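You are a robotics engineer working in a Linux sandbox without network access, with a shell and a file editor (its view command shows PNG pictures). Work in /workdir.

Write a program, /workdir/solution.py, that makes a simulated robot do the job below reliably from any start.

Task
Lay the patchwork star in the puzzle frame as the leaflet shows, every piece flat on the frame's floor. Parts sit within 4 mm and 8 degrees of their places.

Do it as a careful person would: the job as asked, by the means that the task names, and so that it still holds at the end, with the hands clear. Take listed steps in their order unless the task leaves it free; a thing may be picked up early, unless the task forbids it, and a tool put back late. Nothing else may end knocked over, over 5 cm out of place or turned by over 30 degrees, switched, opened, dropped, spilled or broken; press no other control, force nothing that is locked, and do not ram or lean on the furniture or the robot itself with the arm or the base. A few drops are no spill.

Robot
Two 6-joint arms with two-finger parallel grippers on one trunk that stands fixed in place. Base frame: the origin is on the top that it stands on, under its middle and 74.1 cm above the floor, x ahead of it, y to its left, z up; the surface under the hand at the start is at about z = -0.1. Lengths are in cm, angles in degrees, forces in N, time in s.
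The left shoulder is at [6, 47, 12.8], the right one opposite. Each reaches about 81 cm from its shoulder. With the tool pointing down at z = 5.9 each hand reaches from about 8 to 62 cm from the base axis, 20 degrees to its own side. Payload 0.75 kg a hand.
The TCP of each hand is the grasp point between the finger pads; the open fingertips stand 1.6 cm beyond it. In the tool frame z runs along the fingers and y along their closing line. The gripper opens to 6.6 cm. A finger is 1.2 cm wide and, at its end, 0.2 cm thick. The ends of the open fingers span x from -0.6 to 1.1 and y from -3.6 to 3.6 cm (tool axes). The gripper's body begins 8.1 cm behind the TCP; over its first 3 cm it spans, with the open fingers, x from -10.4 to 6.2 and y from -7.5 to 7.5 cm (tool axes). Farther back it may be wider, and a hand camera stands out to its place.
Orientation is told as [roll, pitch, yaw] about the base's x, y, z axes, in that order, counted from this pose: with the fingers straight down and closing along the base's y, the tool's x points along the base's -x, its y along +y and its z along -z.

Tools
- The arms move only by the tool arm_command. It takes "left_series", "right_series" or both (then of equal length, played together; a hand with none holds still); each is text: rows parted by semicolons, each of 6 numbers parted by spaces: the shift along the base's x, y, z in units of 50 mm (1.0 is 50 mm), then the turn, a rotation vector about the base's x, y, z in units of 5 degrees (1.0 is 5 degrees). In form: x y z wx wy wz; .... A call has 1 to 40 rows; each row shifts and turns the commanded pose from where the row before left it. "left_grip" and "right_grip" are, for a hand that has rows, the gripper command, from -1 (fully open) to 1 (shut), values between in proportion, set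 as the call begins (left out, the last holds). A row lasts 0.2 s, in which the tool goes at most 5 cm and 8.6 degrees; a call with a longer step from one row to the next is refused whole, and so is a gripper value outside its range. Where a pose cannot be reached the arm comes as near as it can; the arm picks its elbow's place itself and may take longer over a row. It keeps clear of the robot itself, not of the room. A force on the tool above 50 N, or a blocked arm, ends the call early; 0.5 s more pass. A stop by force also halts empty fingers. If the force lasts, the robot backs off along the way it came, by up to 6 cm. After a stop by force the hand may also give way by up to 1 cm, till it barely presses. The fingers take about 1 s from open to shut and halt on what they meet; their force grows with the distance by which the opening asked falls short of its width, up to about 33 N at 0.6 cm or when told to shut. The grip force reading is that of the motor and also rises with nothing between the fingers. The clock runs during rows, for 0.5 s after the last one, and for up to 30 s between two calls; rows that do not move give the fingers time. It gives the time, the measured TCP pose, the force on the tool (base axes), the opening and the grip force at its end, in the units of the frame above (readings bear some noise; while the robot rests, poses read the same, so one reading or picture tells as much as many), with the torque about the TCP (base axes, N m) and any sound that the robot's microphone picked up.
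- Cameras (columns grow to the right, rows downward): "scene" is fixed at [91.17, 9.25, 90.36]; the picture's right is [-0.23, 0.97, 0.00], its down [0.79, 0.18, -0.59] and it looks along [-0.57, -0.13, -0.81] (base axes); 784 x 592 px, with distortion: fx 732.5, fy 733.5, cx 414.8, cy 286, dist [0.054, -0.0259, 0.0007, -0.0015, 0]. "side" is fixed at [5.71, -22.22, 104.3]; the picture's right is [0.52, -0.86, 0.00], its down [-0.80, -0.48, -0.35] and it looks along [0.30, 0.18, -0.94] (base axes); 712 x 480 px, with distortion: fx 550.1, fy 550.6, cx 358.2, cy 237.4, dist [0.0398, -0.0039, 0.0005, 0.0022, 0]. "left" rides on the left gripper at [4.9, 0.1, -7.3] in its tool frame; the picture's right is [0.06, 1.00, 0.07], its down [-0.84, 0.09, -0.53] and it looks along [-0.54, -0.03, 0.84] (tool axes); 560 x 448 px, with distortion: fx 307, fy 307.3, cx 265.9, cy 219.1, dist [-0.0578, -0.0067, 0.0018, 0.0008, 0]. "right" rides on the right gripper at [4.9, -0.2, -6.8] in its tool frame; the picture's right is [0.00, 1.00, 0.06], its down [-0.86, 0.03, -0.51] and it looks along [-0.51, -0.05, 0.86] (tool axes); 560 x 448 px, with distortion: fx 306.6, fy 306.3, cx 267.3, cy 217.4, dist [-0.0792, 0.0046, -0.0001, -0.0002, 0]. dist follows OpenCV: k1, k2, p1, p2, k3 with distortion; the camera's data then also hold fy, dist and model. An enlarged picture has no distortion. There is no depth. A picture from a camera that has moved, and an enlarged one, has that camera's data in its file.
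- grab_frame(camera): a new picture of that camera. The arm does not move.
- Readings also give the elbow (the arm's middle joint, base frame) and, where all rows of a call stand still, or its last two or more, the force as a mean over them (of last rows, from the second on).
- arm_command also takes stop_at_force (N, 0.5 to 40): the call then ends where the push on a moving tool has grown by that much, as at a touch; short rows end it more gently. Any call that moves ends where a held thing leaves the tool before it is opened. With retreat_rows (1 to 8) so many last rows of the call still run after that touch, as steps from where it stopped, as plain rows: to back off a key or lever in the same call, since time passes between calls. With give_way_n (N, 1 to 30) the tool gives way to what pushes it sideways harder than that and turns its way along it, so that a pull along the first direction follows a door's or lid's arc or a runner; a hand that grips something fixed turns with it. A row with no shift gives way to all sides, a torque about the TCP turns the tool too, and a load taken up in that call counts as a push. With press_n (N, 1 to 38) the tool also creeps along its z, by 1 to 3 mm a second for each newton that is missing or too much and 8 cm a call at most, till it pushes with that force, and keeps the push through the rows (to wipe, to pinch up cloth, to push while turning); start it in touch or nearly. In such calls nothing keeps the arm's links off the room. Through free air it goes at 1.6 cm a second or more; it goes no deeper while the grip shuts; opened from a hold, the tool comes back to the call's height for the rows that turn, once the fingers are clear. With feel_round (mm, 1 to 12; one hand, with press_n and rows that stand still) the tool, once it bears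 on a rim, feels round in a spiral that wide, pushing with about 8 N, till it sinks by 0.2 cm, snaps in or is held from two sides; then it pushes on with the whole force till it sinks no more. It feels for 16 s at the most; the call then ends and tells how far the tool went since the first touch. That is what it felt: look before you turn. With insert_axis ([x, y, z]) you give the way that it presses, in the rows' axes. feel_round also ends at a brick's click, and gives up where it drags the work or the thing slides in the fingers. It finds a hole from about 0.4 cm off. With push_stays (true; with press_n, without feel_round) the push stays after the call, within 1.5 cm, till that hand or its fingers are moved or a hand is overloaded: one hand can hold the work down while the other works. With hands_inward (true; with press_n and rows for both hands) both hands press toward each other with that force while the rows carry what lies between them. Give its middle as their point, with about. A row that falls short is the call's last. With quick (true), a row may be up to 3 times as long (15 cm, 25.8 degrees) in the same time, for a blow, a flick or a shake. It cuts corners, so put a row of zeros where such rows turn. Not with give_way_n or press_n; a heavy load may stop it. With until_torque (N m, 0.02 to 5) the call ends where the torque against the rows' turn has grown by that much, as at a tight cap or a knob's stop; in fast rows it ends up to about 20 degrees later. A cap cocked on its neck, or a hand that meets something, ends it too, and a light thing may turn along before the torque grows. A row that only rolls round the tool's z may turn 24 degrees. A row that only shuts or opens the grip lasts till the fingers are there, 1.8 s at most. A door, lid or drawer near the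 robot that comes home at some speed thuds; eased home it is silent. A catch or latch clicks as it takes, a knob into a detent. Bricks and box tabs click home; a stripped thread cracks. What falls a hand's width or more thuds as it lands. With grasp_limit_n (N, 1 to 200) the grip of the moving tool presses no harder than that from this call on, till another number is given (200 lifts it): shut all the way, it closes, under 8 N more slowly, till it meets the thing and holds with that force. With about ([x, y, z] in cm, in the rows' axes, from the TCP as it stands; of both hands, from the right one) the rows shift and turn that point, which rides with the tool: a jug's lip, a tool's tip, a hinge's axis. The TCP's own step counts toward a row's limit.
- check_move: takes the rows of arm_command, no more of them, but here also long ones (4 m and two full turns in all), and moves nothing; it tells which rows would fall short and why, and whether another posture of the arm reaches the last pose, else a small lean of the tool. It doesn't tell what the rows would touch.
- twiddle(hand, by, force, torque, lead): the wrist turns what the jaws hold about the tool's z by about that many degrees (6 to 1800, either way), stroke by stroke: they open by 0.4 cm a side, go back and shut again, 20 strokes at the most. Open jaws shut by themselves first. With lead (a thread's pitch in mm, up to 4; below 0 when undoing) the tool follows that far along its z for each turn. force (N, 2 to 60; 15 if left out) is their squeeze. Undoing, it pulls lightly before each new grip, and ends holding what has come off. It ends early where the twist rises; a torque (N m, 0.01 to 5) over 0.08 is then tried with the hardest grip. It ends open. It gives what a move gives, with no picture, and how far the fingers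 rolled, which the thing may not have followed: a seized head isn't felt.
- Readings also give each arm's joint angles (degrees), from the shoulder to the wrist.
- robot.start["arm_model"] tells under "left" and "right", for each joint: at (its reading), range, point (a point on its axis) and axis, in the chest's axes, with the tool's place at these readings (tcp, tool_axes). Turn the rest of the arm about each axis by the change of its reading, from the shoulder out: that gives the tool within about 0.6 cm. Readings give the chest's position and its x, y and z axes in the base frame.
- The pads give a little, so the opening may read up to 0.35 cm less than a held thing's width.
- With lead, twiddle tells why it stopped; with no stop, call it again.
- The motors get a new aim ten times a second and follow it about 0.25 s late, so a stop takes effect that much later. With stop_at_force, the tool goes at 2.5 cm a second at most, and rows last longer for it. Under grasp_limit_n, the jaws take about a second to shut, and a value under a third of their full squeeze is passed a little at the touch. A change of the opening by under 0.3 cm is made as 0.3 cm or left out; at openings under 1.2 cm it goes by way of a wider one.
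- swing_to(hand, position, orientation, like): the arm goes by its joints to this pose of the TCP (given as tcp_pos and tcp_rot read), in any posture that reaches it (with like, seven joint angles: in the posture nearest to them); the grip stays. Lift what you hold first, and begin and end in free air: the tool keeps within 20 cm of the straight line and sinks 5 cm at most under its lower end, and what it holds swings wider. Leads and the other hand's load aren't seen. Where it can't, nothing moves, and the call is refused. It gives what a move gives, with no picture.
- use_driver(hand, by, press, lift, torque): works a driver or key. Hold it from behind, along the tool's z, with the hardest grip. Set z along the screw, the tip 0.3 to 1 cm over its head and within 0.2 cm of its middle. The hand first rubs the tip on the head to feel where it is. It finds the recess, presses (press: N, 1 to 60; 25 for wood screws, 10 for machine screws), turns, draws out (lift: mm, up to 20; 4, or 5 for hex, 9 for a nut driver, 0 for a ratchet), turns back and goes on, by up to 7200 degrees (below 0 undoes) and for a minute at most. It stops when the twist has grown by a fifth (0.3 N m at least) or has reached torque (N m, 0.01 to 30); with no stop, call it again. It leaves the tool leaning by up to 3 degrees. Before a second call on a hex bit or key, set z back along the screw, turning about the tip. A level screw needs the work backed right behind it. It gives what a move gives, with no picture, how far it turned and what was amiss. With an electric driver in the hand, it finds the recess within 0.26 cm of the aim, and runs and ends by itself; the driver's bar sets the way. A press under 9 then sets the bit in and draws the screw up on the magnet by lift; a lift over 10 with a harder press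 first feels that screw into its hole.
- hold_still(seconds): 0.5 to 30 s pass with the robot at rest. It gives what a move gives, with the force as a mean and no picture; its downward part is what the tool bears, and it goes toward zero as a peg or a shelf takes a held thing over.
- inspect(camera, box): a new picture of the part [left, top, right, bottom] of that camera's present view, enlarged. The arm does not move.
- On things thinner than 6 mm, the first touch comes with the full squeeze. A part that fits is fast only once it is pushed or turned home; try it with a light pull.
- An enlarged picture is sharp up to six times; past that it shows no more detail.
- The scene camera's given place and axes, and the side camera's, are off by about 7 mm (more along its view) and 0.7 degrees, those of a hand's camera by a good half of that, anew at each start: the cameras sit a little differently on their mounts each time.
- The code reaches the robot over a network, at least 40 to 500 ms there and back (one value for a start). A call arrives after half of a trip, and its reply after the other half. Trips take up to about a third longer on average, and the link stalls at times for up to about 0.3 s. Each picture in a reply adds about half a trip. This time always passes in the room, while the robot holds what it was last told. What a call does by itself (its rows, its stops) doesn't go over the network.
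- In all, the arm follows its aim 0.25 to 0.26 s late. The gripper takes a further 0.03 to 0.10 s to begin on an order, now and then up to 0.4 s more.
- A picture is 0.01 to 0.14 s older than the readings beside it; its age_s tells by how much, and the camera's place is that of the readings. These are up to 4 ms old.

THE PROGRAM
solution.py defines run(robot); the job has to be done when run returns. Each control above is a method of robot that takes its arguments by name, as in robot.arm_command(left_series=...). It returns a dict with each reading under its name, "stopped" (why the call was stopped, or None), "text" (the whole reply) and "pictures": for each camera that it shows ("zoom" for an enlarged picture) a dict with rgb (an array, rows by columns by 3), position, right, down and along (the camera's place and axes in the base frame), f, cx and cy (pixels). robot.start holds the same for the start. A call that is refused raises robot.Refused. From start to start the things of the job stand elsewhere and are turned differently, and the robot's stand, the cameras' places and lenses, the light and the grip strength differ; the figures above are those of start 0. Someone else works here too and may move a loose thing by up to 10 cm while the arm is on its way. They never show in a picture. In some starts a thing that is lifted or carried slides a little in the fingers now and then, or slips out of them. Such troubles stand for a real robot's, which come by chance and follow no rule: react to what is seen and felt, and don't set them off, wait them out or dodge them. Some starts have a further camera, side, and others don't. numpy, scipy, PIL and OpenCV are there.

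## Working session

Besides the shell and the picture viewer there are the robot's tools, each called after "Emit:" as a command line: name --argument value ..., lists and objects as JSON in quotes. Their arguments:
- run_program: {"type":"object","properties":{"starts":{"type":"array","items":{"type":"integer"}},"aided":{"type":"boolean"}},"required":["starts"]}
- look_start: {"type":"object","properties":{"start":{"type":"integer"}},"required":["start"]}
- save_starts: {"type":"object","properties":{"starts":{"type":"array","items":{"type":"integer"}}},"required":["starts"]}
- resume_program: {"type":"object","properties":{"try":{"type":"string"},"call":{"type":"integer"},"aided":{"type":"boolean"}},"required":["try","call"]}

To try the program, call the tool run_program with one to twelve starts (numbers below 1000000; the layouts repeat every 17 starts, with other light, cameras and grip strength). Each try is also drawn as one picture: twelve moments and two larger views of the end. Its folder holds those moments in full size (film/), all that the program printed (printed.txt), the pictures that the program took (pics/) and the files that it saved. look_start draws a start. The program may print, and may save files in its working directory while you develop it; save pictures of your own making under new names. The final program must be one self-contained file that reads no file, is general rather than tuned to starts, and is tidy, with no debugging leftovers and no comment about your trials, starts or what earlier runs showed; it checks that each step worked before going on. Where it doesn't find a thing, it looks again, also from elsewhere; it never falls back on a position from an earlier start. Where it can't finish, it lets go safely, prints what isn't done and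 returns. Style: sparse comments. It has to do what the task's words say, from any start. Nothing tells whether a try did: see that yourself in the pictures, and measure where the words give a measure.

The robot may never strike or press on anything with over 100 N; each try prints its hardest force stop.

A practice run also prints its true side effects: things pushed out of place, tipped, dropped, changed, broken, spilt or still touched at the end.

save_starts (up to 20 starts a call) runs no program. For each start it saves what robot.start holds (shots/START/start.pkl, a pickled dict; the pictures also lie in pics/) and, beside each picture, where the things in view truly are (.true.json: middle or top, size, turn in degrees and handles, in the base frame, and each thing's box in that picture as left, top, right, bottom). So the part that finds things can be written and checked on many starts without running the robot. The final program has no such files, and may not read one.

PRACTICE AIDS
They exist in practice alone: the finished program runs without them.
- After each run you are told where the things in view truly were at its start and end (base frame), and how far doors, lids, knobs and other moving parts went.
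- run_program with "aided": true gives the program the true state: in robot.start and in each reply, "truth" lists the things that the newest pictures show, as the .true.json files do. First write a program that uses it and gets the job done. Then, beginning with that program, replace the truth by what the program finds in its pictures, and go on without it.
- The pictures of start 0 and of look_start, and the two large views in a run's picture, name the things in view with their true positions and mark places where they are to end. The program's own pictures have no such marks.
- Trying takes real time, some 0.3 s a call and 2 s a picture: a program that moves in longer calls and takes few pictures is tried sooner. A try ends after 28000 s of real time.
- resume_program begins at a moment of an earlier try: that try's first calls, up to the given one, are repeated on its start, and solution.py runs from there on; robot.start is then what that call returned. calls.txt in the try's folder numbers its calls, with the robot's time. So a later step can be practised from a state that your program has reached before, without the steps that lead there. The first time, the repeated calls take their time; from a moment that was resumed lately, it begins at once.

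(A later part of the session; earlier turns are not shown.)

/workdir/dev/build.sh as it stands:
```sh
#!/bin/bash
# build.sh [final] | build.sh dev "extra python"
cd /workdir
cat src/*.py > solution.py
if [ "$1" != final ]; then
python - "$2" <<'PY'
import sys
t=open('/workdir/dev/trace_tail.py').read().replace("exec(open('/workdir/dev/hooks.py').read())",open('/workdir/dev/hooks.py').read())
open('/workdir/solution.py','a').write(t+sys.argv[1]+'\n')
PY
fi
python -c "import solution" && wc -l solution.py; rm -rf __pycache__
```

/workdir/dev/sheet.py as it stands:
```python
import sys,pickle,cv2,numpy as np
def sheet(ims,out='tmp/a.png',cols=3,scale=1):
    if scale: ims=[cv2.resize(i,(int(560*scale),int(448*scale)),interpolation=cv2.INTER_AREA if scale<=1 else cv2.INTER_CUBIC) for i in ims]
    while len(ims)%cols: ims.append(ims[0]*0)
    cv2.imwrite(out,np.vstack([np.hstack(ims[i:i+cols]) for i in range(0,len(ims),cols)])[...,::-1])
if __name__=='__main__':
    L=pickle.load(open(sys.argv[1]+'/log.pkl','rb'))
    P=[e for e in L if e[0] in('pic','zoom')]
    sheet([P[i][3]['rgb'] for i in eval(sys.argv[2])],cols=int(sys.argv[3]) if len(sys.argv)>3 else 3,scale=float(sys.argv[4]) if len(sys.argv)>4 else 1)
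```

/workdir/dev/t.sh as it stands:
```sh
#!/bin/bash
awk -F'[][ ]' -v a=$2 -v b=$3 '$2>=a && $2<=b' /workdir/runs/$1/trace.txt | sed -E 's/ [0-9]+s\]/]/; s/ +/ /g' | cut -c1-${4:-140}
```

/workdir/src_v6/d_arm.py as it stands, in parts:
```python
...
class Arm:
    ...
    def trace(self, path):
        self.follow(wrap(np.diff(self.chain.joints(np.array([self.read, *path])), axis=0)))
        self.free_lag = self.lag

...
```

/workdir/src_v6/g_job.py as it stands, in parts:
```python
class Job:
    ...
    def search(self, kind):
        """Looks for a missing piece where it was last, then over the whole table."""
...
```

```bash
cd /workdir; cat dev/trace_tail.py dev/hooks.py; ls runs/031_start1019 | head
```

```text
# ---- development tail ----
import pickle as _pk, time as _tm, traceback as _tb, os as _os
np.set_printoptions(precision=2, suppress=True, linewidth=200)
_KIND={'puzzle frame':'frame','large square':'yellow','small square':'green','large triangle':'white','red triangle':'red','blue triangle':'blue'}
class _Rec:
    def __init__(s, robot):
        s.r=robot; s.start=robot.start; s.Refused=robot.Refused; s.calls=[]; s.t=0; s.truth=robot.start.get('truth')
    def __getattr__(s, name):
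        def f(**kw):
            try: r=getattr(s.r,name)(**kw)
            except s.Refused as e:
                s.calls.append((name,kw,str(e))); raise
            q=dict(r); q['pictures']={c:{k:v for k,v in p.items() if k!='rgb'} for c,p in r.get('pictures',{}).items()}
            s.calls.append((name,kw,q)); s.t=r.get('t',s.t)
            if name=='grab_frame': s.truth=r.get('truth')
            else: s.last=r
            return r
        return f
_G={}
def _log(*a):
    r=_G['rec']; print('[%d %.0fs]'%(len(r.calls),r.t),*a,file=_G['out'],flush=True)
def _hook(cls,name,before=None,after=None):
    f=getattr(cls,name)
    def g(s,*a,**k):
        m=before(s,*a,**k) if before else None
        r=f(s,*a,**k)
        if after: after(s,m,r,*a,**k)
        return r
    setattr(cls,name,g)
def _pp(p): return '(%.2f %.2f %.2f y%.0f t%.1f)'%(*p[:3,3],yaw_of(p)/DEG,tilt_of(p)/DEG)
def _tbody(t):
    k=_KIND[t['name']]; z0,z1=t['foot_top_z']; P=flat(*t['centre'][:2],z1 if k=='frame' else z0+(z1-z0)*THICKNESS/(THICKNESS+KNOB_HEIGHT),t['yaw']*DEG)
    if 'tri' in t['name']: P=P@pose([-t['size'][0]/6,-t['size'][0]/6,0])
    b=Body(k,P); b.tilt=t['tilt']; return b
def _vs(b):
    T=[_tbody(t) for t in _G['rec'].truth or [] if _KIND.get(t['name'])==b.kind]
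    if not T: return ''
    t=min(T,key=lambda t:norm(t.pose[:3,3]-b.pose[:3,3]))
    return 'vs truth %s %.1f tilt %s'%(b.pose[:3,3]-t.pose[:3,3],wrap(yaw_of(b.pose)-yaw_of(t.pose),b.period)/DEG,t.tilt)
exec(open('/workdir/dev/hooks.py').read())
_run=run
def run(robot, out='trace.txt', save=True):
    rec=_G['rec']=_Rec(robot); _G['out']=open(out,'w'); t0=_tm.time(); c0=_tm.process_time()
    try: _run(rec)
    except Exception as e:
        _log(_tb.format_exc()); print('CRASH',repr(e))
    finally:
        _log('real %.0f cpu %.0f pics %d'%(_tm.time()-t0,_tm.process_time()-c0,sum(c[0]=='grab_frame' for c in rec.calls)))
        if save: _pk.dump((robot.start,rec.calls),open('rec.pkl','wb'))
def _d(s): return np.r_[s[:3]*10,s[3:]/DEG].round(1)
_hook(Job,'__init__',after=lambda s,*a:_G.update(job=s))
_hook(Trouble,'__init__',before=lambda s,*a:_log('TROUBLE',*a))
_fit=fit
def fit(view,*a,**k):
    r=_fit(view,*a,**k); _G['fit']=(view,r[0]); _G['sups']=_G.get('sups',[])[-2:]+[next(iter(r[0].values())).support()]; return r
def _ed():
    e=_G['fit'][1]; g=np.concatenate([x.good for x in e.values()]); f=next(iter(e.values()))
    return 'sup %.2f n%d sides %d all %.2f n%d'%(f.support(),f.count,f.sides_found(),g.mean() if len(g) else 0,len(g))
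_hook(Scene,'sight_frame',before=lambda s,arm,*a,**k:inverse(s.frame.pose)@arm.pose if s.frame else None,
      after=lambda s,m,r,arm,view,guess=None,shift=0:_log('  frame',arm.side[0],'guess' if guess is not None else 'SURPRISE' if shift else '',r,_ed(),*((_d(step_between(m,inverse(s.frame.pose)@arm.pose)) if m is not None else '','cell %.3f'%s.cell,_pp(s.frame.pose)) if r else ())))
def _prep(s,*a):
    for arm in s.arms: _log(arm.side,'seat',arm.camera.seat[:3,3]-arm.camera.told_seat[:3,3],arm.camera.grey,arm.errors[:6]/DEG)
    r=_G['rec']; r.truth=r.start.get('truth')
    _log('cell',s.scene.cell,r.truth and r.truth[0]['size'][0]/2/FRAME_OUTER,_vs(s.scene.frame),'first',s.slots[8].kind,'pieces',len(s.scene.pieces))
    for p in s.scene.pieces: _log('   ',p.kind,_pp(p.pose),_vs(p))
_hook(Job,'prepare',after=_prep)
def _take(s,p):
    g=p.grip[:3,:3]@TOOL_DOWN
    _log('TAKE',p.piece.kind,p.arm.side,_pp(p.piece.pose),'->',_pp(p.place),'slot',s.slots.index(p.slot) if p.slot else None,'cost %.2f yaw %.0f lean %.0f'%(p.cost,yaw_of(g)/DEG,np.arcsin(g[2,0])/DEG),_vs(p.piece))
def _knob(s): return 'knob %s axis %s'%(((apply(s.held.pose,UP*GRIP_HEIGHT*s.scene.cell)-PAD)*10).round(1),(s.held.pose[:2,2]/DEG).round(1))
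_hook(Job,'take',before=_take,after=lambda s,m,r,p:_log('  held',p.arm.opening,_knob(s)))
_hook(Job,'sight_piece',before=lambda s,arm,p,*a:p.pose,after=lambda s,m,r,arm,p,*a:_log('  piece',_ed(),_d(step_between(m,p.pose))))
_hook(Job,'sight_held',before=lambda s,*a:s.held.pose,after=lambda s,m,r,*a:_log('  inhand','all %.2f'%max(_G['sups']),_d(step_between(m,s.held.pose)),_knob(s)))
_hook(Arm,'settle',before=lambda s,*a,**k:len(_G['rec'].calls),after=lambda s,m,r,goal,*a,**k:_log('    settle',r,len(_G['rec'].calls)-m,_d(step_between(s.pose,goal)),_G['rec'].last[s.side+'_wrist_force']))
def _rel(s,m,r,*a):
    sc=s.scene; P=[p for p in sc.pieces if p.kind==m[0]]
    if not P: return _log('LAID lost')
    p=min(P,key=lambda p:norm(p.pose[:3,3]-m[1][:3,3])); sl=min([x for x in s.slots if x.kind==p.kind],key=lambda x:sc.offset(p,x)[0])
    _log('LAID',p.kind,'moved',_d(step_between(m[1],p.pose)),'off',sc.offset(p,sl)*[10,10,1/DEG,1/DEG],'from aim %.1f'%(sc.offset(p,sl,sl.outward)[0]*10),'clear %.1f'%(sc.clearance(p)*10),'open',sum(not sc.occupant(x) for x in s.slots),'known',len(sc.pieces),_vs(p),'frame',_vs(sc.frame))
_hook(Job,'release',before=lambda s,arm,*a:(s.held.kind,arm.pose@s.held.pose),after=_rel)

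_hook(Job,'recover',before=lambda s,n:_log('RECOVER',n,s.held and s.held.kind))
_hook(Job,'search',before=lambda s,k:_log('SEARCH',k,*list(s.scene.lost_at[k])[:1]))
def _hole(s): return 10*min([gap_between(Body(s.held.kind,s.scene.entry(s.plan.slot)).footprint(s.scene.cell),p.footprint(s.scene.cell)) for p in s.scene.pieces])
_hook(Job,'lower',before=lambda s,arm,tight:_log('  HOLE %.1f'%_hole(s)) if tight else _log('  gap %.1f'%_hole(s)))
_hook(Arm,'rise',before=lambda s,h:s.pose,after=lambda s,m,r,h:_log('BLOCKED',_d(step_between(m,s.pose))))
_hook(Scene,'update',before=lambda s,*a:list(s.pieces),after=lambda s,m,r,*a:[_log('  GONE' if p in m else '  NEW',p.kind,_pp(p.pose)) for p in set(m)^set(s.pieces) if _G['job'].slots])
def _insp(s,m,r):
    _log('INSPECT',r,[None if not s.scene.occupant(x) else round(float(10*s.scene.offset(s.scene.occupant(x),x)[0]),1) for x in s.slots])
_hook(Job,'inspect',after=_insp)
def _end(s,*a):
    rec=_G['rec']
    if not rec.start.get('truth'): return
    T=[_tbody(t) for t in rec.grab_frame(camera='scene')['truth'] if t['name'] in _KIND]
    sc=Scene(s.arms); sc.frame=[t for t in T if t.kind=='frame'][0]; sc.cell=[t for t in rec.truth if t['name']=='puzzle frame'][0]['size'][0]/2/FRAME_OUTER
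    O=np.array([min([sc.offset(t,x)*[10,10,0,1/DEG]+[0,0,t.tilt,0] for x in s.slots if x.kind==t.kind],key=lambda o:o[0]) for t in T if t.kind!='frame'])
    _log('TRUTH',len(O),O[:,0].round(1),'max',O.max(0)); print('truth max',O.max(0))
_hook(Job,'withdraw',after=_end)

_hook(Silhouettes,'best',after=lambda s,m,r:_log('  LOCATE',s.kind,s.centre,r is not None and _pp(r),r is not None and _vs(Body(s.kind,r))))
_hook(Planner,'rescue',after=lambda s,m,p,piece,arms:_log('  RESCUE',p.arm.side,'knob' if p.grip[2,2]<-0.5 else 'faces','cost %.1f lean %.0f skew %.0f'%(p.cost,180-tilt_of(p.piece.pose@p.grip)/DEG,norm(step_between(piece.pose,p.piece.pose)[3:])/DEG),'->',p.place is not None and _pp(p.place)))
_hook(Job,'topple',after=lambda s,m,r,arm,p:_log('  TOPPLED',p.kind))
_hook(Job,'pick_up',after=lambda s,m,r,p:_log('  PICKED',p.arm.opening))
_hook(Scene,'credible',before=lambda s,v,p:s.room.rules_out(p.pose),after=lambda s,m,r,v,p:m and _log('  CREDIBLE',r,p.kind,_pp(p.pose)))
_hook(Scene,'gauge_lean',after=lambda s,m,r,v,p:p.axis[2]<np.cos(3*DEG) and _log('  LEAN',p.kind,_pp(p.pose),(p.axis[:2]/DEG).round(1)))
calls.txt
film
film.png
pics
printed.txt
rec.pkl
solution.py
trace.txt
```

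```bash
cd /workdir; grep -E "TAKE|LAID|INSPECT|BLOCKED|TROUBLE|HOLE|LEAN" runs/031_start1019/trace.txt | sed -E 's/ [0-9]+s\]/]/; s/ +/ /g; s/vs truth.*//; s/\([^)]*\) -> \([^)]*\)//' | cut -c1-150 | sed -n 1,100p
```

```text
[61] TAKE green left  slot 1 cost 0.27 yaw 0 lean 0 
[96] LAID green moved [ 0.4 -1.3 -2.9 -0.5 -0.5 -0.1] off [1.09 0.1 0.06 0.1 ] from aim 1.9 clear 1.6 open 16 known 17 
[99] TAKE green right  slot 2 cost 0.36 yaw 0 lean 0 
[127] LAID green moved [ 0. 1. -2.4 0.5 -0.5 0.1] off [0.7 0.06 0.02 0.22] from aim 2.0 clear 1.1 open 15 known 17 
[129] TAKE green right  slot 3 cost 0.43 yaw 160 lean 0 
[160] LAID green moved [-1.2 0.7 -1.4 0. -0.4 0. ] off [1.21 0.01 0. 0.12] from aim 2.4 clear 1.4 open 14 known 17 
[163] TAKE green left  slot 0 cost 0.50 yaw 80 lean 0 
[199] LAID green moved [ 0.1 -1.2 -0.5 -1. -0.8 1.2] off [0.31 0.07 0.02 0.85] from aim 1.7 clear 1.2 open 13 known 17 
[202] TAKE white right  slot 5 cost 0.35 yaw -110 lean 0 
[218] HOLE 0.8
[243] LAID white moved [ 0.6 -0.1 -2. 1.4 -0.8 -0.4] off [0.37 0.01 0. 0.14] from aim 1.1 clear 1.2 open 12 known 17 
[245] TAKE green right  slot 2 cost 0.00 yaw 0 lean 0 
[263] LAID green moved [-1. -0.1 -1.1 0.3 -0.1 -0.1] off [0.92 0.05 0.03 0.05] from aim 1.4 clear 1.5 open 12 known 17 
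[265] TAKE white right  slot 6 cost 0.45 yaw 80 lean 0 
[279] HOLE 1.0
[297] LAID white moved [ 0. 0.9 -2.5 0.9 -1.1 0. ] off [1.51 0. 0. 0.13] from aim 1.6 clear 1.5 open 11 known 17 
[300] TAKE white right  slot 7 cost 0.69 yaw 80 lean 10 
[316] HOLE 1.1
[336] LAID white moved [ 0.9 0.8 0.2 -0. -0. 0.4] off [1.59 1.65 0.35 0.05] from aim 0.1 clear 2.4 open 11 known 17 
[344] TAKE white right  slot 5 cost 0.00 yaw 0 lean 0 
[364] LAID white moved [ 0.4 0.7 -2. 0.4 -0. 0.1] off [0.93 0.02 0.01 0.09] from aim 1.2 clear 1.4 open 10 known 17 
[367] TAKE white right  slot 4 cost 0.91 yaw -10 lean 10 
[386] HOLE 1.0
[408] LAID white moved [-1.1 -0.7 -1.7 -0.2 -0.3 0.5] off [1.29 0.02 0.01 0.33] from aim 2.4 clear 0.1 open 9 known 17 
[411] TAKE white left  slot 4 cost 0.00 yaw 0 lean 0 
[432] LAID white moved [-1.6 -2.8 -1.7 1. 0.4 0.1] off [2.21 0. 0. 0.1 ] from aim 3.6 clear -1.1 open 9 known 17 
[434] TAKE white left  slot 4 cost 0.00 yaw 0 lean 0 
[459] LAID white moved [-2. -1.9 -1. 0.6 0.6 0.3] off [2.84 0.03 0.02 0.02] from aim 3.6 clear -0.1 open 9 known 17 
[461] TAKE green left  slot 1 cost 0.00 yaw 0 lean 0 
[483] LAID green moved [-0.2 -0.9 -0.8 -0.9 -0.3 -0.2] off [2. 0.04 0.04 0.2 ] from aim 3.2 clear 1.5 open 9 known 17 
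[503] TAKE white right  slot 5 cost 0.00 yaw 0 lean 0 
[528] LAID white moved [ 0.7 0.7 -1.5 0.5 -0.4 -0.1] off [0.5 0.05 0.02 0.01] from aim 1.4 clear 1.0 open 9 known 17 
[532] TAKE green left  slot 1 cost 0.00 yaw 0 lean 0 
[552] LAID green moved [ 0.3 -0.3 -1.7 -0.9 -0.6 -0.2] off [0.3 0.03 0.03 0.21] from aim 2.1 clear 0.6 open 9 known 17 
[555] TAKE white right  slot 7 cost 0.31 yaw 80 lean 10 
[567] TROUBLE the piece is not where it was
[592] TAKE white right  slot 7 cost 1.11 yaw -70 lean -10 
[617] LAID white moved [-2.4 -0.6 -2. -0.4 0.6 0.3] off [1.19 0.01 0. 0.06] from aim 2.6 clear -0.3 open 9 known 17 
[619] TAKE white right  slot 7 cost 1.11 yaw -70 lean -10 
[637] LAID white moved [-0.8 0.6 -0.5 -0.7 0.6 1.7] off [0.08 0.01 0. 1.19] from aim 1.4 clear 0.8 open 9 known 17 
[640] TAKE red left  slot 8 cost 0.21 yaw 0 lean 0 
[672] LAID red moved [ 0.4 -0.3 -1.1 -1.3 -0.8 1. ] off [0.44 0.01 0.01 1.17] from aim 1.6 clear 0.6 open 8 known 17 
[674] TAKE red left  slot 8 cost 0.00 yaw 0 lean 0 
[696] LAID red moved [-0.4 -0.3 -2.4 -0.5 -0.3 0.4] off [0.58 0. 0.01 0.82] from aim 1.8 clear 0.5 open 8 known 17 
[698] TAKE red left  slot 8 cost 0.00 yaw 0 lean 0 
[719] LAID red moved [-0.5 0.3 -1.8 -0.8 -0.6 0.7] off [0.99 0.01 0.01 1.12] from aim 1.5 clear 0.8 open 8 known 17 
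[721] TAKE red left  slot 11 cost 0.42 yaw 0 lean 10 
[756] LAID red moved [-0.1 0.2 -1. -1. -0.3 -1.2] off [1.52 0.03 0.01 1.67] from aim 0.8 clear 0.9 open 7 known 17 
[758] TAKE red left  slot 9 cost 1.21 yaw -170 lean 10 
[790] LAID red moved [-1.1 0.9 -0.6 -0.3 -0.1 -0.2] off [1.36 0.04 0.03 0.25] from aim 0.8 clear 2.0 open 6 known 17 
[792] TAKE red left  slot None cost 2.52 yaw 0 lean 0 
[813] LAID red moved [-0.6 0.4 -0.9 -0.2 -0.1 -0.3] off [151.98 14.21 0.07 16.87] from aim 150.3 clear 85.4 open 6 known 17 
[817] TAKE red right  slot 10 cost 0.41 yaw -140 lean 0 
[856] LAID red moved [-2.8 -0.1 -2. 0.1 -0.1 -0.2] off [1.37 0. 0. 0.21] from aim 2.0 clear 1.5 open 5 known 17 
[859] TAKE blue left  slot 12 cost 0.24 yaw 60 lean 0 
[891] LAID blue moved [ 1. 0.2 -1.6 -0.5 -0.6 0.3] off [1.69 0.02 0. 0.26] from aim 1.7 clear 0.9 open 4 known 17 
[894] TAKE blue left  slot 13 cost 0.35 yaw -160 lean 0 
[932] LAID blue moved [-0.5 -1.5 0.3 -0.8 -0.2 0.1] off [2.16 0.04 0.01 0.07] from aim 2.0 clear 2.4 open 3 known 17 
[935] TAKE blue right  slot 14 cost 0.41 yaw 20 lean 0 
[963] LAID blue moved [-0.5 0.8 -1.8 0.6 -0.6 0.1] off [1.56 0.06 0.03 0.05] from aim 0.7 clear 1.8 open 2 known 17 
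[966] TAKE blue left  slot 15 cost 1.66 yaw -90 lean 20 
[998] LAID blue moved [-2. 1. -2.1 -0.2 0.7 -0.2] off [0.59 0.02 0.02 0.51] from aim 2.5 clear -0.0 open 1 known 17 
[1004] LEAN red (30.92 1.88 2.29 y17 t0.0) [-3. -1.3]
[1004] TAKE blue right  slot 15 cost 1.05 yaw 160 lean -10 
[1020] LEAN red (30.93 1.88 2.28 y17 t0.0) [-3.3 -0.7]
[1020] LEAN blue (34.23 -9.06 2.29 y-73 t0.0) [-3.1 -0.5]
[1020] LAID blue moved [-2.3 -1.6 -0.6 0.1 -0.1 0.1] off [1.84 0.03 0.01 0.15] from aim 2.9 clear -0.3 open 1 known 17 
[1022] LEAN red (30.92 1.89 2.28 y17 t0.0) [-3.3 -0.9]
[1022] LEAN blue (34.22 -9.06 2.28 y-73 t0.0) [-3.6 -0.9]
[1022] TAKE blue right  slot 15 cost 0.65 yaw 160 lean -10 
[1031] TROUBLE the piece is not where it was
[1057] LEAN blue (34.19 -9.05 2.27 y-73 t0.0) [-3.6 -0.9]
[1057] TAKE red left  slot 11 cost 0.25 yaw 0 lean 10 
[1080] LEAN red (30.89 1.87 2.27 y17 t0.0) [-2.6 -1.6]
[1080] LAID red moved [-0.3 -0.9 -2.1 0.3 0.6 -0.2] off [1.44 0. 0. 0.37] from aim 1.5 clear 1.8 open 1 known 17 
[1082] LEAN blue (34.19 -9.06 2.27 y-73 t0.0) [-3.6 -0.5]
[1082] TAKE blue left  slot 15 cost 1.39 yaw -90 lean 20 
[1097] LEAN blue (34.27 -9.14 2.27 y-73 t0.0) [-3.6 -0.5]
[1097] LAID blue moved [ 0.3 -0.6 -0.5 0.2 -0.2 -0.3] off [1.33 0.04 0.03 0.42] from aim 0.7 clear 1.9 open 1 known 17 
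[1101] TAKE yellow right  slot 16 cost 0.34 yaw 0 lean 0 
[1118] HOLE 1.1
[1130] LEAN blue (34.27 -9.18 2.27 y-73 t0.0) [-3.3 0.2]
[1130] LAID yellow moved [-0. -0.1 0.2 0.1 0.1 0.2] off [0.87 0.18 0.09 0.09] from aim 0.9 clear -83.0 open 0 known 17 
[1132] LEAN blue (34.32 -9.14 2.27 y-73 t0.0) [-3.3 0.2]
[1134] LEAN blue (34.31 -9.23 2.27 y-73 t0.0) [-3.2 1. ]
[1141] LEAN blue (36.64 3.45 2.27 y107 t0.0) [-3.1 -0.5]
[1143] INSPECT True [0.5, 0.5, 1.2, 1.1, 1.0, 1.6, 1.0, 0.7, 1.1, 0.7, 1.8, 1.2, 1.2, 1.9, 2.1, 2.1, 1.3]
```

```bash
cd /workdir; dev/t.sh 031_start1015 860 930 170 | grep -v "frame [lr]" | grep -v settle | head -40
```

```text
[862] LAID blue moved [ 0.3 0.2 -1.5 -1. -0.9 2.5] off [1.67 0.02 0. 2.11] from aim 0.4 clear 1.1 open 3 known 17 vs truth [-0.02 -0. -0.02] 1.2 tilt 0 frame vs truth [ 0
[895] TROUBLE no piece shows clearly enough to be taken
[895] RECOVER 1 None
[909] TAKE blue left (29.71 12.97 0.25 y46 t0.0) -> (26.00 1.00 -0.12 y0 t0.0) slot None cost 2.31 yaw 0 lean 0 vs truth [-0.1 0.04 -0.27] 0.4 tilt 0
[913] piece sup 1.00 n44 sides 3 all 1.00 n44 [-0.1 0. 0.2 0. -0. -0. ]
[918] piece sup 1.00 n39 sides 3 all 1.00 n39 [ 0.1 -0.1 0.1 0.2 -0. -0.3]
[918] held 1.08 knob [0.1 0. 0.6] axis [0.3 0.5]
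[922] inhand all 1.00 [ 0.1 -0. -0.1 -0. -0. 0.1] knob [0.1 0. 0.5] axis [0.3 0.5]
```

```bash
cd /workdir; dev/build.sh final; python -m pyflakes solution.py 2>&1 | head; awk 'length>125' solution.py | cut -c1-150; grep -nE "open\(|pickle|truth|print\(|start [0-9]|TODO|debug" solution.py; python - <<'E'
import ast,re
src=open('solution.py').read(); t=ast.parse(src)
names=[]
for n in ast.walk(t):
    if isinstance(n,(ast.FunctionDef,ast.ClassDef)): names.append(n.name)
    if isinstance(n,ast.Assign):
        for x in n.targets:
            for y in ast.walk(x):
                if isinstance(y,ast.Name) and y.id.isupper(): names.append(y.id)
                if isinstance(y,ast.Attribute): names.append(y.attr)
    if isinstance(n,(ast.Import,ast.ImportFrom)):
        names+= [a.asname or a.name for a in n.names]
print([n for n in set(names) if len(re.findall(r'\b'+n+r'\b',src))<2])
E
grep -nE "^\s*#|  # " solution.py | cut -c1-150
```

```text
1857 solution.py
python3.13: No module named pyflakes
            best = np.maximum(best, (unit((found - found.mean(1, keepdims=True)).reshape(len(found), -1)) @ expected.T).max(0))
            same = norm(place[:3, 3] - piece.pose[:3, 3]) < 1.2 and abs(wrap(yaw_of(place) - yaw_of(piece.pose), piece.period)) < 0.15
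        stops = sorted(raised(spots, scene.table_z + THICKNESS * cell), key=lambda stop: abs(stop[1]) + 0.3 * abs(stop[0] - 25))
        edges = refit(arm.look(), piece.kind, piece.pose, self.scene.around(piece), self.scene.cell, spread, 2 * spread[0, 0])
            fits = {scale: refit(view, held.kind, arm.pose @ held.pose, [], cell, slides(held.pose, scale), 0.1 + 0.16 * scale)
168:    def footprint(self, cell):
625:        normals, offsets = sides(body.footprint(cell))
1196:        outline = Body(kind, place).footprint(self.cell)
1198:            gap_between(outline, piece.footprint(self.cell)) < -0.8 if piece.kind == kind
1205:        outline = Body(slot.kind, self.place_of(slot)).footprint(self.cell)
1207:                if other is not piece and gap_between(outline, other.footprint(self.cell)) < -0.3]
1226:        return gap_between(piece.footprint(self.cell), Body("yellow", self.frame.pose).footprint(self.cell))
1235:        return np.min([gap_between(outlines, other) for other in walls + [p.footprint(self.cell) for p in self.pieces]], 0)
1330:        free = all(gap_between(circle(radius, 16) + middle[:2], other.footprint(cell)) > 0.7 for other in others)
1852:        print("The star is laid.")
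1855:        print(f"Not finished: {trouble}. Pieces not in place: {dict(unlaid)}.")
['run']
18:# The puzzle's proportions, in cells of its 4 x 4 grid.
175:    # Role: place, yaw, outward shift, and the offset at which the piece is lowered before it slides home.
196:# Hue, its tolerance and least saturation of each colour, in white-balanced log colour.
785:    # A finger's silhouette in the tool's axes, with y counted outward from its pad.
841:    # Likely errors: joint angles, their effect on place alone, the tool's seat, the base, and a passing rest.
```

```bash
cd /workdir; cat dev/pics.py | head -40; grep -E "blue" runs/031_start1015/trace.txt | sed -E 's/ [0-9]+s\]/]/; s/ +/ /g; s/frame vs.*//' | cut -c1-170 | head -30; python - <<'E'
import pickle
s,c=pickle.load(open('runs/031_start1015/rec.pkl','rb'))
for i in range(860,912):
    n,kw,r=c[i]
    if n=='grab_frame': print(i+1,kw,[round(x,1) for x in r['pictures'][kw['camera']]['position']])
E
```

```text
"""pics.py RUN:call,call ... : the last 4 pictures up to each call"""
import sys
from replay import *
from sheet import sheet
ims=[]
for a in sys.argv[1:]:
    run,cs=a.split(':'); f=Fake(run)
    for c in cs.split(','):
        for i in [i for i in f.files if i<int(c)][-4:]:
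            im=next(iter(f.reply(i)['pictures'].values()))['rgb'][:260,90:450].copy(); cv2.putText(im,run[4:]+' %d'%(i+1),(5,250),0,.5,(255,255,0),1,cv2.LINE_AA); ims.append(im)
sheet(ims,'../tmp/a.png',cols=4,scale=0)
[59] blue (29.54 13.26 0.42 y46 t0.0) vs truth [-0.27 0.32 -0.11] 0.1 tilt 0
[59] blue (37.80 24.45 0.48 y168 t0.0) vs truth [-0.31 0.32 -0.05] 0.2 tilt 0
[59] blue (47.62 22.73 0.49 y-161 t0.0) vs truth [-0.31 0.27 -0.03] 0.5 tilt 0
[59] blue (50.70 -40.32 0.38 y-82 t0.1) vs truth [-0.03 0.1 -0.14] -0.2 tilt 0
[769] TAKE blue right (50.82 -40.44 0.21 y-82 t0.0) -> (37.00 -13.52 1.30 y-106 t0.0) slot 13 cost 0.32 yaw 20 lean 0 vs truth [ 0.1 -0.02 -0.31] 0.3 tilt 0
[803] LAID blue moved [-0.7 1.1 -1. 0.5 -0.5 0.1] off [1.98 0.04 0.02 0.07] from aim 0.9 clear 2.0 open 4 known 17 vs truth [-0.16 0. -0.02] -0.3 tilt 0 
[828] TAKE blue left (37.89 24.30 0.25 y168 t0.0) -> (36.65 -4.66 1.31 y164 t0.0) slot 12 cost 1.13 yaw -70 lean -10 vs truth [-0.22 0.17 -0.27] 0.2 tilt 0
[862] LAID blue moved [ 0.3 0.2 -1.5 -1. -0.9 2.5] off [1.67 0.02 0. 2.11] from aim 0.4 clear 1.1 open 3 known 17 vs truth [-0.02 -0. -0.02] 1.2 tilt 0 
[909] TAKE blue left (29.71 12.97 0.25 y46 t0.0) -> (26.00 1.00 -0.12 y0 t0.0) slot None cost 2.31 yaw 0 lean 0 vs truth [-0.1 0.04 -0.27] 0.4 tilt 0
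[931] LAID blue moved [-0.2 0.1 -0.8 0.1 0.3 0.3] off [118.67 14.55 0.08 163.63] from aim 116.7 clear 100.3 open 3 known 17 vs truth [-0.1 -0.07 -0.2 ] 0.5 tilt 0 
[934] TAKE blue right (26.05 1.10 -0.10 y0 t0.1) -> (45.75 -12.98 1.28 y-16 t0.0) slot 14 cost 0.26 yaw 20 lean 0 vs truth [-0.07 -0.01 -0.12] 0.4 tilt 0
[967] LAID blue moved [-0.4 0.5 -2.6 -0.1 0. 0.2] off [1.15 0. 0. 0.31] from aim 1.4 clear 1.6 open 2 known 17 vs truth [-0.03 0.11 -0.04] 0.3 tilt 0 
[970] TAKE blue left (47.71 22.70 0.20 y-161 t0.0) -> (26.00 1.00 -0.12 y0 t0.0) slot None cost 2.77 yaw 0 lean 0 vs truth [-0.21 0.24 -0.32] 0.4 tilt 0
[997] LAID blue moved [ 0.1 -0.9 0.2 -0.1 0. 0.4] off [118.79 14.72 0.06 163.81] from aim 116.9 clear 100.6 open 2 known 17 vs truth [-0.17 0.01 -0.22] 0.2 tilt 0 
[1001] TAKE blue right (25.95 1.03 -0.16 y0 t0.1) -> (45.33 -4.11 1.28 y74 t0.0) slot 15 cost 0.54 yaw -170 lean -10 vs truth [-0.16 0.01 -0.19] 0.4 tilt 0
[1034] LAID blue moved [ 0.1 -1.1 -3.8 -1.1 0.9 -0.1] off [1.39 0.05 0.01 0.08] from aim 0.9 clear 1.6 open 1 known 17 vs truth [-0.05 0.14 -0.04] 0.0 tilt 0 
862 {'camera': 'left'} [np.float64(36.6), np.float64(-4.3), np.float64(20.3)]
867 {'camera': 'right'} [np.float64(25.5), np.float64(1.6), np.float64(14.1)]
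871 {'camera': 'left'} [np.float64(25.0), np.float64(8.8), np.float64(18.2)]
875 {'camera': 'right'} [np.float64(25.2), np.float64(1.6), np.float64(13.8)]
879 {'camera': 'left'} [np.float64(30.0), np.float64(10.3), np.float64(19.2)]
883 {'camera': 'right'} [np.float64(30.5), np.float64(12.1), np.float64(17.5)]
887 {'camera': 'left'} [np.float64(34.0), np.float64(17.2), np.float64(18.3)]
891 {'camera': 'right'} [np.float64(30.8), np.float64(12.1), np.float64(17.7)]
895 {'camera': 'left'} [np.float64(23.4), np.float64(16.1), np.float64(18.3)]
900 {'camera': 'left'} [np.float64(24.0), np.float64(-0.3), np.float64(24.4)]
905 {'camera': 'right'} [np.float64(25.0), np.float64(1.6), np.float64(14.0)]
909 {'camera': 'left'} [np.float64(25.1), np.float64(8.7), np.float64(18.2)]
```

```bash
cd /workdir; dev/t.sh 031_start1004 376 430 190 | grep -v "frame [lr]" | head -24; echo; dev/t.sh 031_start1017 232 290 190 | grep -v "frame [lr]" | head -24
```

```text
[377] settle True 0 [ 0.3 1.2 2. -0. 0.2 0. ] [-0.4, 0.2, -1.8]
[380] LAID white moved [ 0.3 0.3 0.2 0.9 -0.7 -0.5] off [1.61 0.02 0. 0.12] from aim 1.6 clear 1.6 open 11 known 17 vs truth [-0.78 -0.25 -0.1 ] -0.5 tilt 0 frame vs truth [-0.78 -0.24 -0.19
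[382] TAKE white right (34.32 -21.17 0.72 y-39 t0.0) -> (23.00 -5.00 0.15 y40 t0.0) slot None cost 2.39 yaw 0 lean 0 vs truth [-0.8 -0.2 -0.14] -0.6 tilt 0
[386] piece sup 1.00 n76 sides 3 all 1.00 n76 [-0.1 -0.3 0.1 0. 0. -0.1]
[389] settle True 3 [-0.7 0.1 -1.7 0.5 -0.7 -0.1] [1.3, 1.2, -1.5]
[391] settle True 2 [ 0.3 1.2 0.8 0.4 -0.6 -0. ] [-0.2, -1.4, 0.5]
[392] TROUBLE the fingers missed the knob
[392] RECOVER 1 None
[394] settle True 0 [-0.3 -1.2 1.7 0.1 -0. -0.3] [0.0, 0.3, -1.3]
[405] LOCATE white [ 27.81 -20.2 0.76] (27.33 -18.58 0.98 y-42 t2.8) vs truth [-0.78 -0.2 0.12] -0.2 tilt 0
[413] LOCATE white [ 27.33 -17.08 0.75] (27.40 -18.54 0.99 y-41 t1.5) vs truth [-0.71 -0.17 0.13] 0.7 tilt 0
[415] TAKE white right (27.35 -18.53 0.80 y-42 t0.0) -> (23.00 -5.00 0.16 y40 t0.0) slot None cost 2.33 yaw 0 lean 0 vs truth [-0.76 -0.15 -0.06] 0.1 tilt 0
[419] piece sup 1.00 n73 sides 3 all 1.00 n73 [-0.2 -0.2 0.3 0. 0. -0. ]
[420] settle True 1 [ 0.7 -0.5 -0.3 0.4 -0.5 -0.2] [-0.2, 0.0, 0.8]
[422] settle True 2 [-0. -0.3 0.5 0.2 -0.1 -0.4] [0.0, 0.6, -0.3]
[424] piece sup 1.00 n63 sides 3 all 1.00 n63 [ 0.9 0.4 0. 0. 0.1 -0. ]
[424] held 1.06 knob [-0.4 -0. -0.5] axis [-0.2 0.1]
[428] inhand all 1.00 [-0. 0. -0. -0. 0.1 0. ] knob [-0.4 -0. -0.5] axis [-0.3 0.1]

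[235] settle False 6 [-1.3 -0.1 1.4 1.2 -0.8 0.1] [1.6, 3.9, 2.3]
[235] settle True 0 [-1.3 -0.1 0.7 1.2 -0.8 0.1] [1.6, 3.9, 2.3]
[237] settle True 0 [-1. -0.8 2.9 0.1 0.1 0.1] [0.4, -0.2, -1.0]
[240] LAID white moved [ 0.1 -0.2 -0.2 1.2 -0.8 0.5] off [0.72 0. 0. 0.38] from aim 1.0 clear 1.5 open 12 known 17 vs truth [0.15 0.24 0.06] 0.7 tilt 0 frame vs truth [ 0.12 0.32 -0.08] 0.3 
[242] TAKE white right (16.35 -30.81 0.57 y175 t0.1) -> (39.93 -5.68 2.09 y-130 t0.0) slot 6 cost 0.39 yaw -140 lean 0 vs truth [ 0.29 0.13 -0.06] 0.1 tilt 0
[246] piece sup 1.00 n62 sides 3 all 1.00 n62 [ 4.7 3.7 -8.3 -0.1 0.1 0.1]
[247] settle True 1 [ 0.5 1.2 -1.9 0.9 -0.5 -0.1] [-1.2, -0.9, 0.9]
[248] piece sup 1.00 n70 sides 3 all 1.00 n70 [-0.1 -0.2 1.2 0. -0. 0.1]
[248] settle True 0 [ 0.2 0.7 -0.3 0.9 -0.5 0. ] [-1.2, -0.9, 0.9]
[250] settle True 2 [ 0.4 -0.7 -4.4 -0.3 0.3 -0.3] [1.4, 1.3, -0.2]
[250] TROUBLE the fingers did not get round the knob
[250] RECOVER 1 None
[252] settle True 0 [-0.5 -0. 2.6 0.3 0. 0.4] [0.9, 0.8, -2.2]
[264] LOCATE white [ 16.3 -29.96 1.05] (16.43 -30.78 0.81 y175 t5.4) vs truth [0.28 0.05 0.18] 0.1 tilt 0
[272] LOCATE white [ 15.43 -29.78 1.05] (16.41 -30.72 0.84 y175 t4.5) vs truth [0.26 0.11 0.21] -0.1 tilt 0
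[274] TAKE white right (32.50 -23.06 1.08 y-165 t0.1) -> (39.94 -5.69 2.06 y-130 t0.0) slot 6 cost 0.22 yaw 70 lean 0 vs truth [ 0.33 0.25 -0.05] 0.7 tilt 0
[278] piece sup 1.00 n56 sides 3 all 1.00 n56 [ 0.4 -0.3 -0.3 0. 0. -0. ]
[279] settle True 1 [-0.6 -0.9 -0.7 0.2 -0.1 -0.1] [-0.9, 0.3, 0.5]
[281] settle True 2 [ 0.9 0.8 -0.1 0.2 -0.2 -0.2] [-1.1, -0.7, -1.0]
[283] piece sup 1.00 n53 sides 3 all 1.00 n53 [-0.3 0.2 0.1 -0. 0.3 -0.3]
[283] held 1.18 knob [0.2 0.1 0.3] axis [-0. 0.3]
[287] inhand all 0.98 [ 0.1 -0. -0. 0. -0. -0. ] knob [0.3 0.1 0.3] axis [-0. 0.3]
[287] settle True 0 [ 0.7 -1. -2. 0.3 -0.2 -0.1] [3.3, 4.6, -1.1]
[289] inhand all 1.00 [-0. -0. -0.1 0. -0. 0.2] knob [0.3 0.1 0.2] axis [0. 0.3]
```

```bash
cd /workdir/dev; rm -f ../tmp/a.png; python pics.py 031_start1004:392,406 031_start1017:250; ls -la ../tmp/a.png
```

```text
-rw-r--r-- 1 agent agent 1690199 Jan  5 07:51 ../tmp/a.png
```

View /workdir/tmp/a.png

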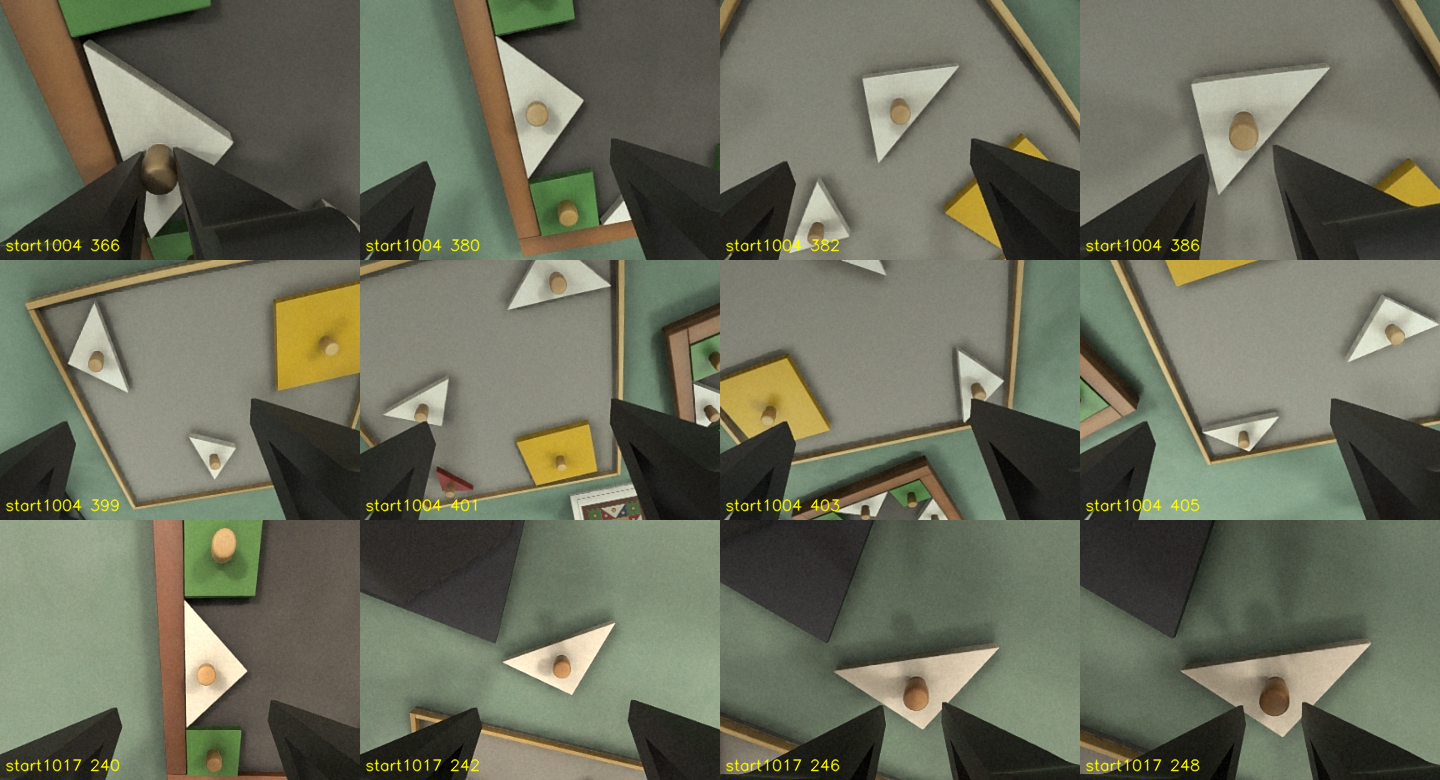

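```bash
cd /workdir; python - <<'E'
import re,glob,numpy as np
rows=[]
for f in sorted(glob.glob('runs/02[4-9]*/trace.txt')+glob.glob('runs/03*/trace.txt')):
    kind=None
    for l in open(f):
        m=re.search(r'TAKE (\w+)',l)
        if m: kind=m[1]
        m=re.match(r'\[(\d+) .*?  piece sup (\S+) .*\[(.*)\]',l)
        if m: rows.append((f[5:-10],int(m[1]),kind,float(m[2]),*map(float,m[3].split())))
dz=np.array([r[6] for r in rows]); print(len(dz),np.percentile(abs(dz),[50,90,99,99.9]))
for r in sorted(rows,key=lambda r:-abs(r[6]))[:22]: print(r)
E
```

```text
2690 [0.2    1.     3.     5.9933]
('031_start1017', 246, 'white', 1.0, 4.7, 3.7, -8.3, -0.1, 0.1, 0.1)
('030_start65', 262, 'white', 1.0, 4.3, 2.3, -6.6, -0.0, 0.1, 0.1)
('031_start1007', 424, 'white', 1.0, -2.1, 2.7, -6.2, 0.1, -0.1, -0.0)
('030_start54', 756, 'red', 1.0, 0.2, 0.2, 5.9, -0.1, -0.0, -0.0)
('027_start41', 792, 'blue', 1.0, -1.9, 1.1, 5.3, -0.2, -0.0, -0.1)
('027_start36', 318, 'white', 1.0, -1.3, 3.3, -5.1, -0.1, -0.1, 0.1)
('025_start40', 319, 'white', 1.0, -2.5, 0.3, -5.0, -0.0, -0.1, -0.2)
('027_start36', 243, 'white', 1.0, -2.2, 2.2, -5.0, -0.1, -0.0, -0.0)
('026_start36', 332, 'white', 1.0, -1.0, 2.9, -4.9, -0.1, -0.1, 0.1)
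('031_start1007', 650, 'red', 0.98, 0.0, 1.3, 4.9, -0.1, 0.0, 1.3)
('031_start1019', 558, 'white', 0.75, 0.9, 3.4, -4.9, -0.1, 0.1, 0.1)
('026_start33', 763, 'red', 0.98, -0.4, 1.4, 4.3, -0.2, 0.0, 0.6)
('027_start22', 635, 'blue', 0.98, -0.3, 1.6, 4.2, 0.1, -0.0, 0.3)
('027_start41', 917, 'blue', 0.96, -1.5, -0.3, 4.1, 0.1, 0.1, -1.2)
('031_start1005', 234, 'white', 1.0, -2.5, 2.9, -4.1, -0.1, -0.1, -0.0)
('027_start36', 474, 'red', 0.98, 0.2, 1.5, 4.0, -0.2, 0.0, 0.6)
('027_start41', 452, 'white', 1.0, 2.4, 2.1, -3.9, -0.1, 0.0, -0.0)
('027_start39', 990, 'blue', 1.0, 0.6, 0.3, 3.8, -0.0, 0.1, 0.3)
('028_start50', 674, 'red', 1.0, 0.8, 0.3, -3.8, 0.4, 0.1, -0.1)
('028_start52', 680, 'red', 0.97, 1.2, -1.2, 3.8, 0.0, 0.0, 0.1)
('025_start41', 582, 'blue', 1.0, 0.5, 0.3, -3.4, 0.0, 0.0, -0.9)
('031_start1010', 754, 'red', 1.0, 0.5, -0.3, 3.4, -0.0, 0.0, -0.0)
```

```bash
cd /workdir; cat dev/replay.py | head -70; for a in "030_start65 258 300" "031_start1007 420 460" "027_start36 314 350"; do dev/t.sh $a 150 | grep -E "piece|held|inhand|LAID|TROUB|BLOCK" | head -9; echo; done
```

```text
"""replay(run, stop) re-runs a recorded try offline up to call `stop`; returns the program's globals."""
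import glob,pickle,cv2,numpy as np
class End(BaseException): pass
class Fake:
    class Refused(Exception): pass
    def __init__(s,run,stop=None):
        s.dir=f'/workdir/runs/{run}'; s.start,s.calls=pickle.load(open(s.dir+'/rec.pkl','rb')); s.i=0; s.stop=stop or len(s.calls)
        files=sorted([f for f in glob.glob(s.dir+'/pics/*.png') if '/000_' not in f],key=lambda f:int(f.split('/')[-1].split('_')[0]))
        idx=[i for i,c in enumerate(s.calls) if isinstance(c[2],dict) and c[2]['pictures']]
        s.files=dict(zip(idx,files)); s.complete=len(idx)==len(files)
    def reply(s,i):
        r=dict(s.calls[i][2]); r['pictures']={c:dict(p,rgb=cv2.imdecode(p['png'],1) if 'png' in p else cv2.imread(s.files[i])[...,::-1].copy()) for c,p in r['pictures'].items()}; return r
    def __getattr__(s,name):
        def f(**kw):
            if s.i>=s.stop: raise End()
            c=s.calls[s.i]; s.i+=1
            if c[0]!=name: print('diverged at',s.i); raise End()
            if isinstance(c[2],str): raise s.Refused(c[2])
            return s.reply(s.i-1)
        return f
def program(run=None):
    f=f'/workdir/runs/{run}/solution.py' if run else '/workdir/solution.py'
    g={}; exec(compile(open(f).read(),f,'exec'),g); return g
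def replay(run,stop=None,g=None):
    g=g or program(run); g['fake']=Fake(run,stop)
    try: g['run'](g['fake'],'/workdir/tmp/trace.txt',False)
    except End: pass
    return g
[262] piece sup 1.00 n78 sides 3 all 1.00 n78 [ 4.3 2.3 -6.6 -0. 0.1 0.1]
[264] piece sup 1.00 n86 sides 3 all 1.00 n86 [-0.6 -0.1 1.1 0.1 -0. 0. ]
[269] piece sup 0.99 n86 sides 3 all 0.99 n86 [ 3.3 2.1 -0.2 0.2 0.2 1. ]
[269] held 1.2 knob [-3.3 0.1 2.5] axis [-0.4 -0.1]
[273] inhand all 1.00 [ 4.6 -0.1 -5.4 0.2 -1. 0.1] knob [ 1.5 -0. -2.9] axis [0.6 0. ]
[277] inhand all 1.00 [ 0.1 -0.1 -0.2 0.1 0.1 0. ] knob [ 1.6 -0. -3.1] axis [0.6 0.1]
[284] inhand all 1.00 [ 0.1 -0. -0.2 0.1 0.1 -0. ] knob [ 1.7 -0.1 -3.2] axis [0.4 0.2]
[294] LAID white moved [-0.4 -0. -1.5 0.9 -0.6 -0.2] off [0.71 0.02 0.02 0.03] from aim 0.9 clear 1.6 open 11 known 17 frame 
[300] piece sup 1.00 n70 sides 3 all 1.00 n70 [-0.5 0.3 -0. -0. 0. -0. ]

[424] piece sup 1.00 n70 sides 3 all 1.00 n70 [-2.1 2.7 -6.2 0.1 -0.1 -0. ]
[426] piece sup 1.00 n69 sides 3 all 1.00 n69 [-0.3 -0.2 -0.5 0. -0. -0.1]
[431] piece sup 0.98 n65 sides 3 all 0.98 n65 [ 0.1 -0.5 -0. -0. 0. 0.3]
[431] held 1.14 knob [ 0.6 -0.3 -0.3] axis [-19.6 0.3]
[435] inhand all 1.00 [ 0.2 0.2 -0. -0.2 -0. -0.2] knob [ 0.7 -0.1 -0.3] axis [-19.6 0.2]
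[437] inhand all 1.00 [ 0. -0. -0. 0.1 0.1 0.1] knob [ 0.8 -0.1 -0.3] axis [-19.6 0.2]
[442] inhand all 0.89 [ 0.1 0. -0. 0.1 0. 0.2] knob [ 0.9 -0.1 -0.4] axis [-19.7 0.2]
[455] LAID white moved [ 0.7 2.2 -0. -0. -0. -0.2] off [2.23 0.76 1.34 0.19] from aim 0.7 clear 3.1 open 9 known 17 vs truth [0.76 0.87 0.1 ] 0.6 tilt

[318] piece sup 1.00 n69 sides 3 all 1.00 n69 [-1.3 3.3 -5.1 -0.1 -0.1 0.1]
[321] piece sup 1.00 n73 sides 3 all 1.00 n73 [-0.3 -0. -0.3 -0. -0. -0. ]
[325] piece sup 1.00 n71 sides 3 all 1.00 n71 [ 0. -0. 0.2 -0. -0. 0.3]
[325] held 1.26 knob [ 1. -0.4 -0.9] axis [-9.5 0.3]
[329] inhand all 1.00 [ 0.1 0.1 -0.2 -0.1 0. 0. ] knob [ 1.1 -0.4 -1.1] axis [-9.5 0.2]
[331] inhand all 1.00 [ 0. 0. -0.1 -0. 0. 0. ] knob [ 1.1 -0.4 -1.2] axis [-9.6 0.2]
[350] LAID white moved [-1.5 -2.4 -1.5 -0.8 -0.2 -0.2] off [2.36 0.02 0.01 0. ] from aim 3.8 clear -0.8 open 9 known 17 vs truth [ 0.18 0.26 -0.05] -0
```

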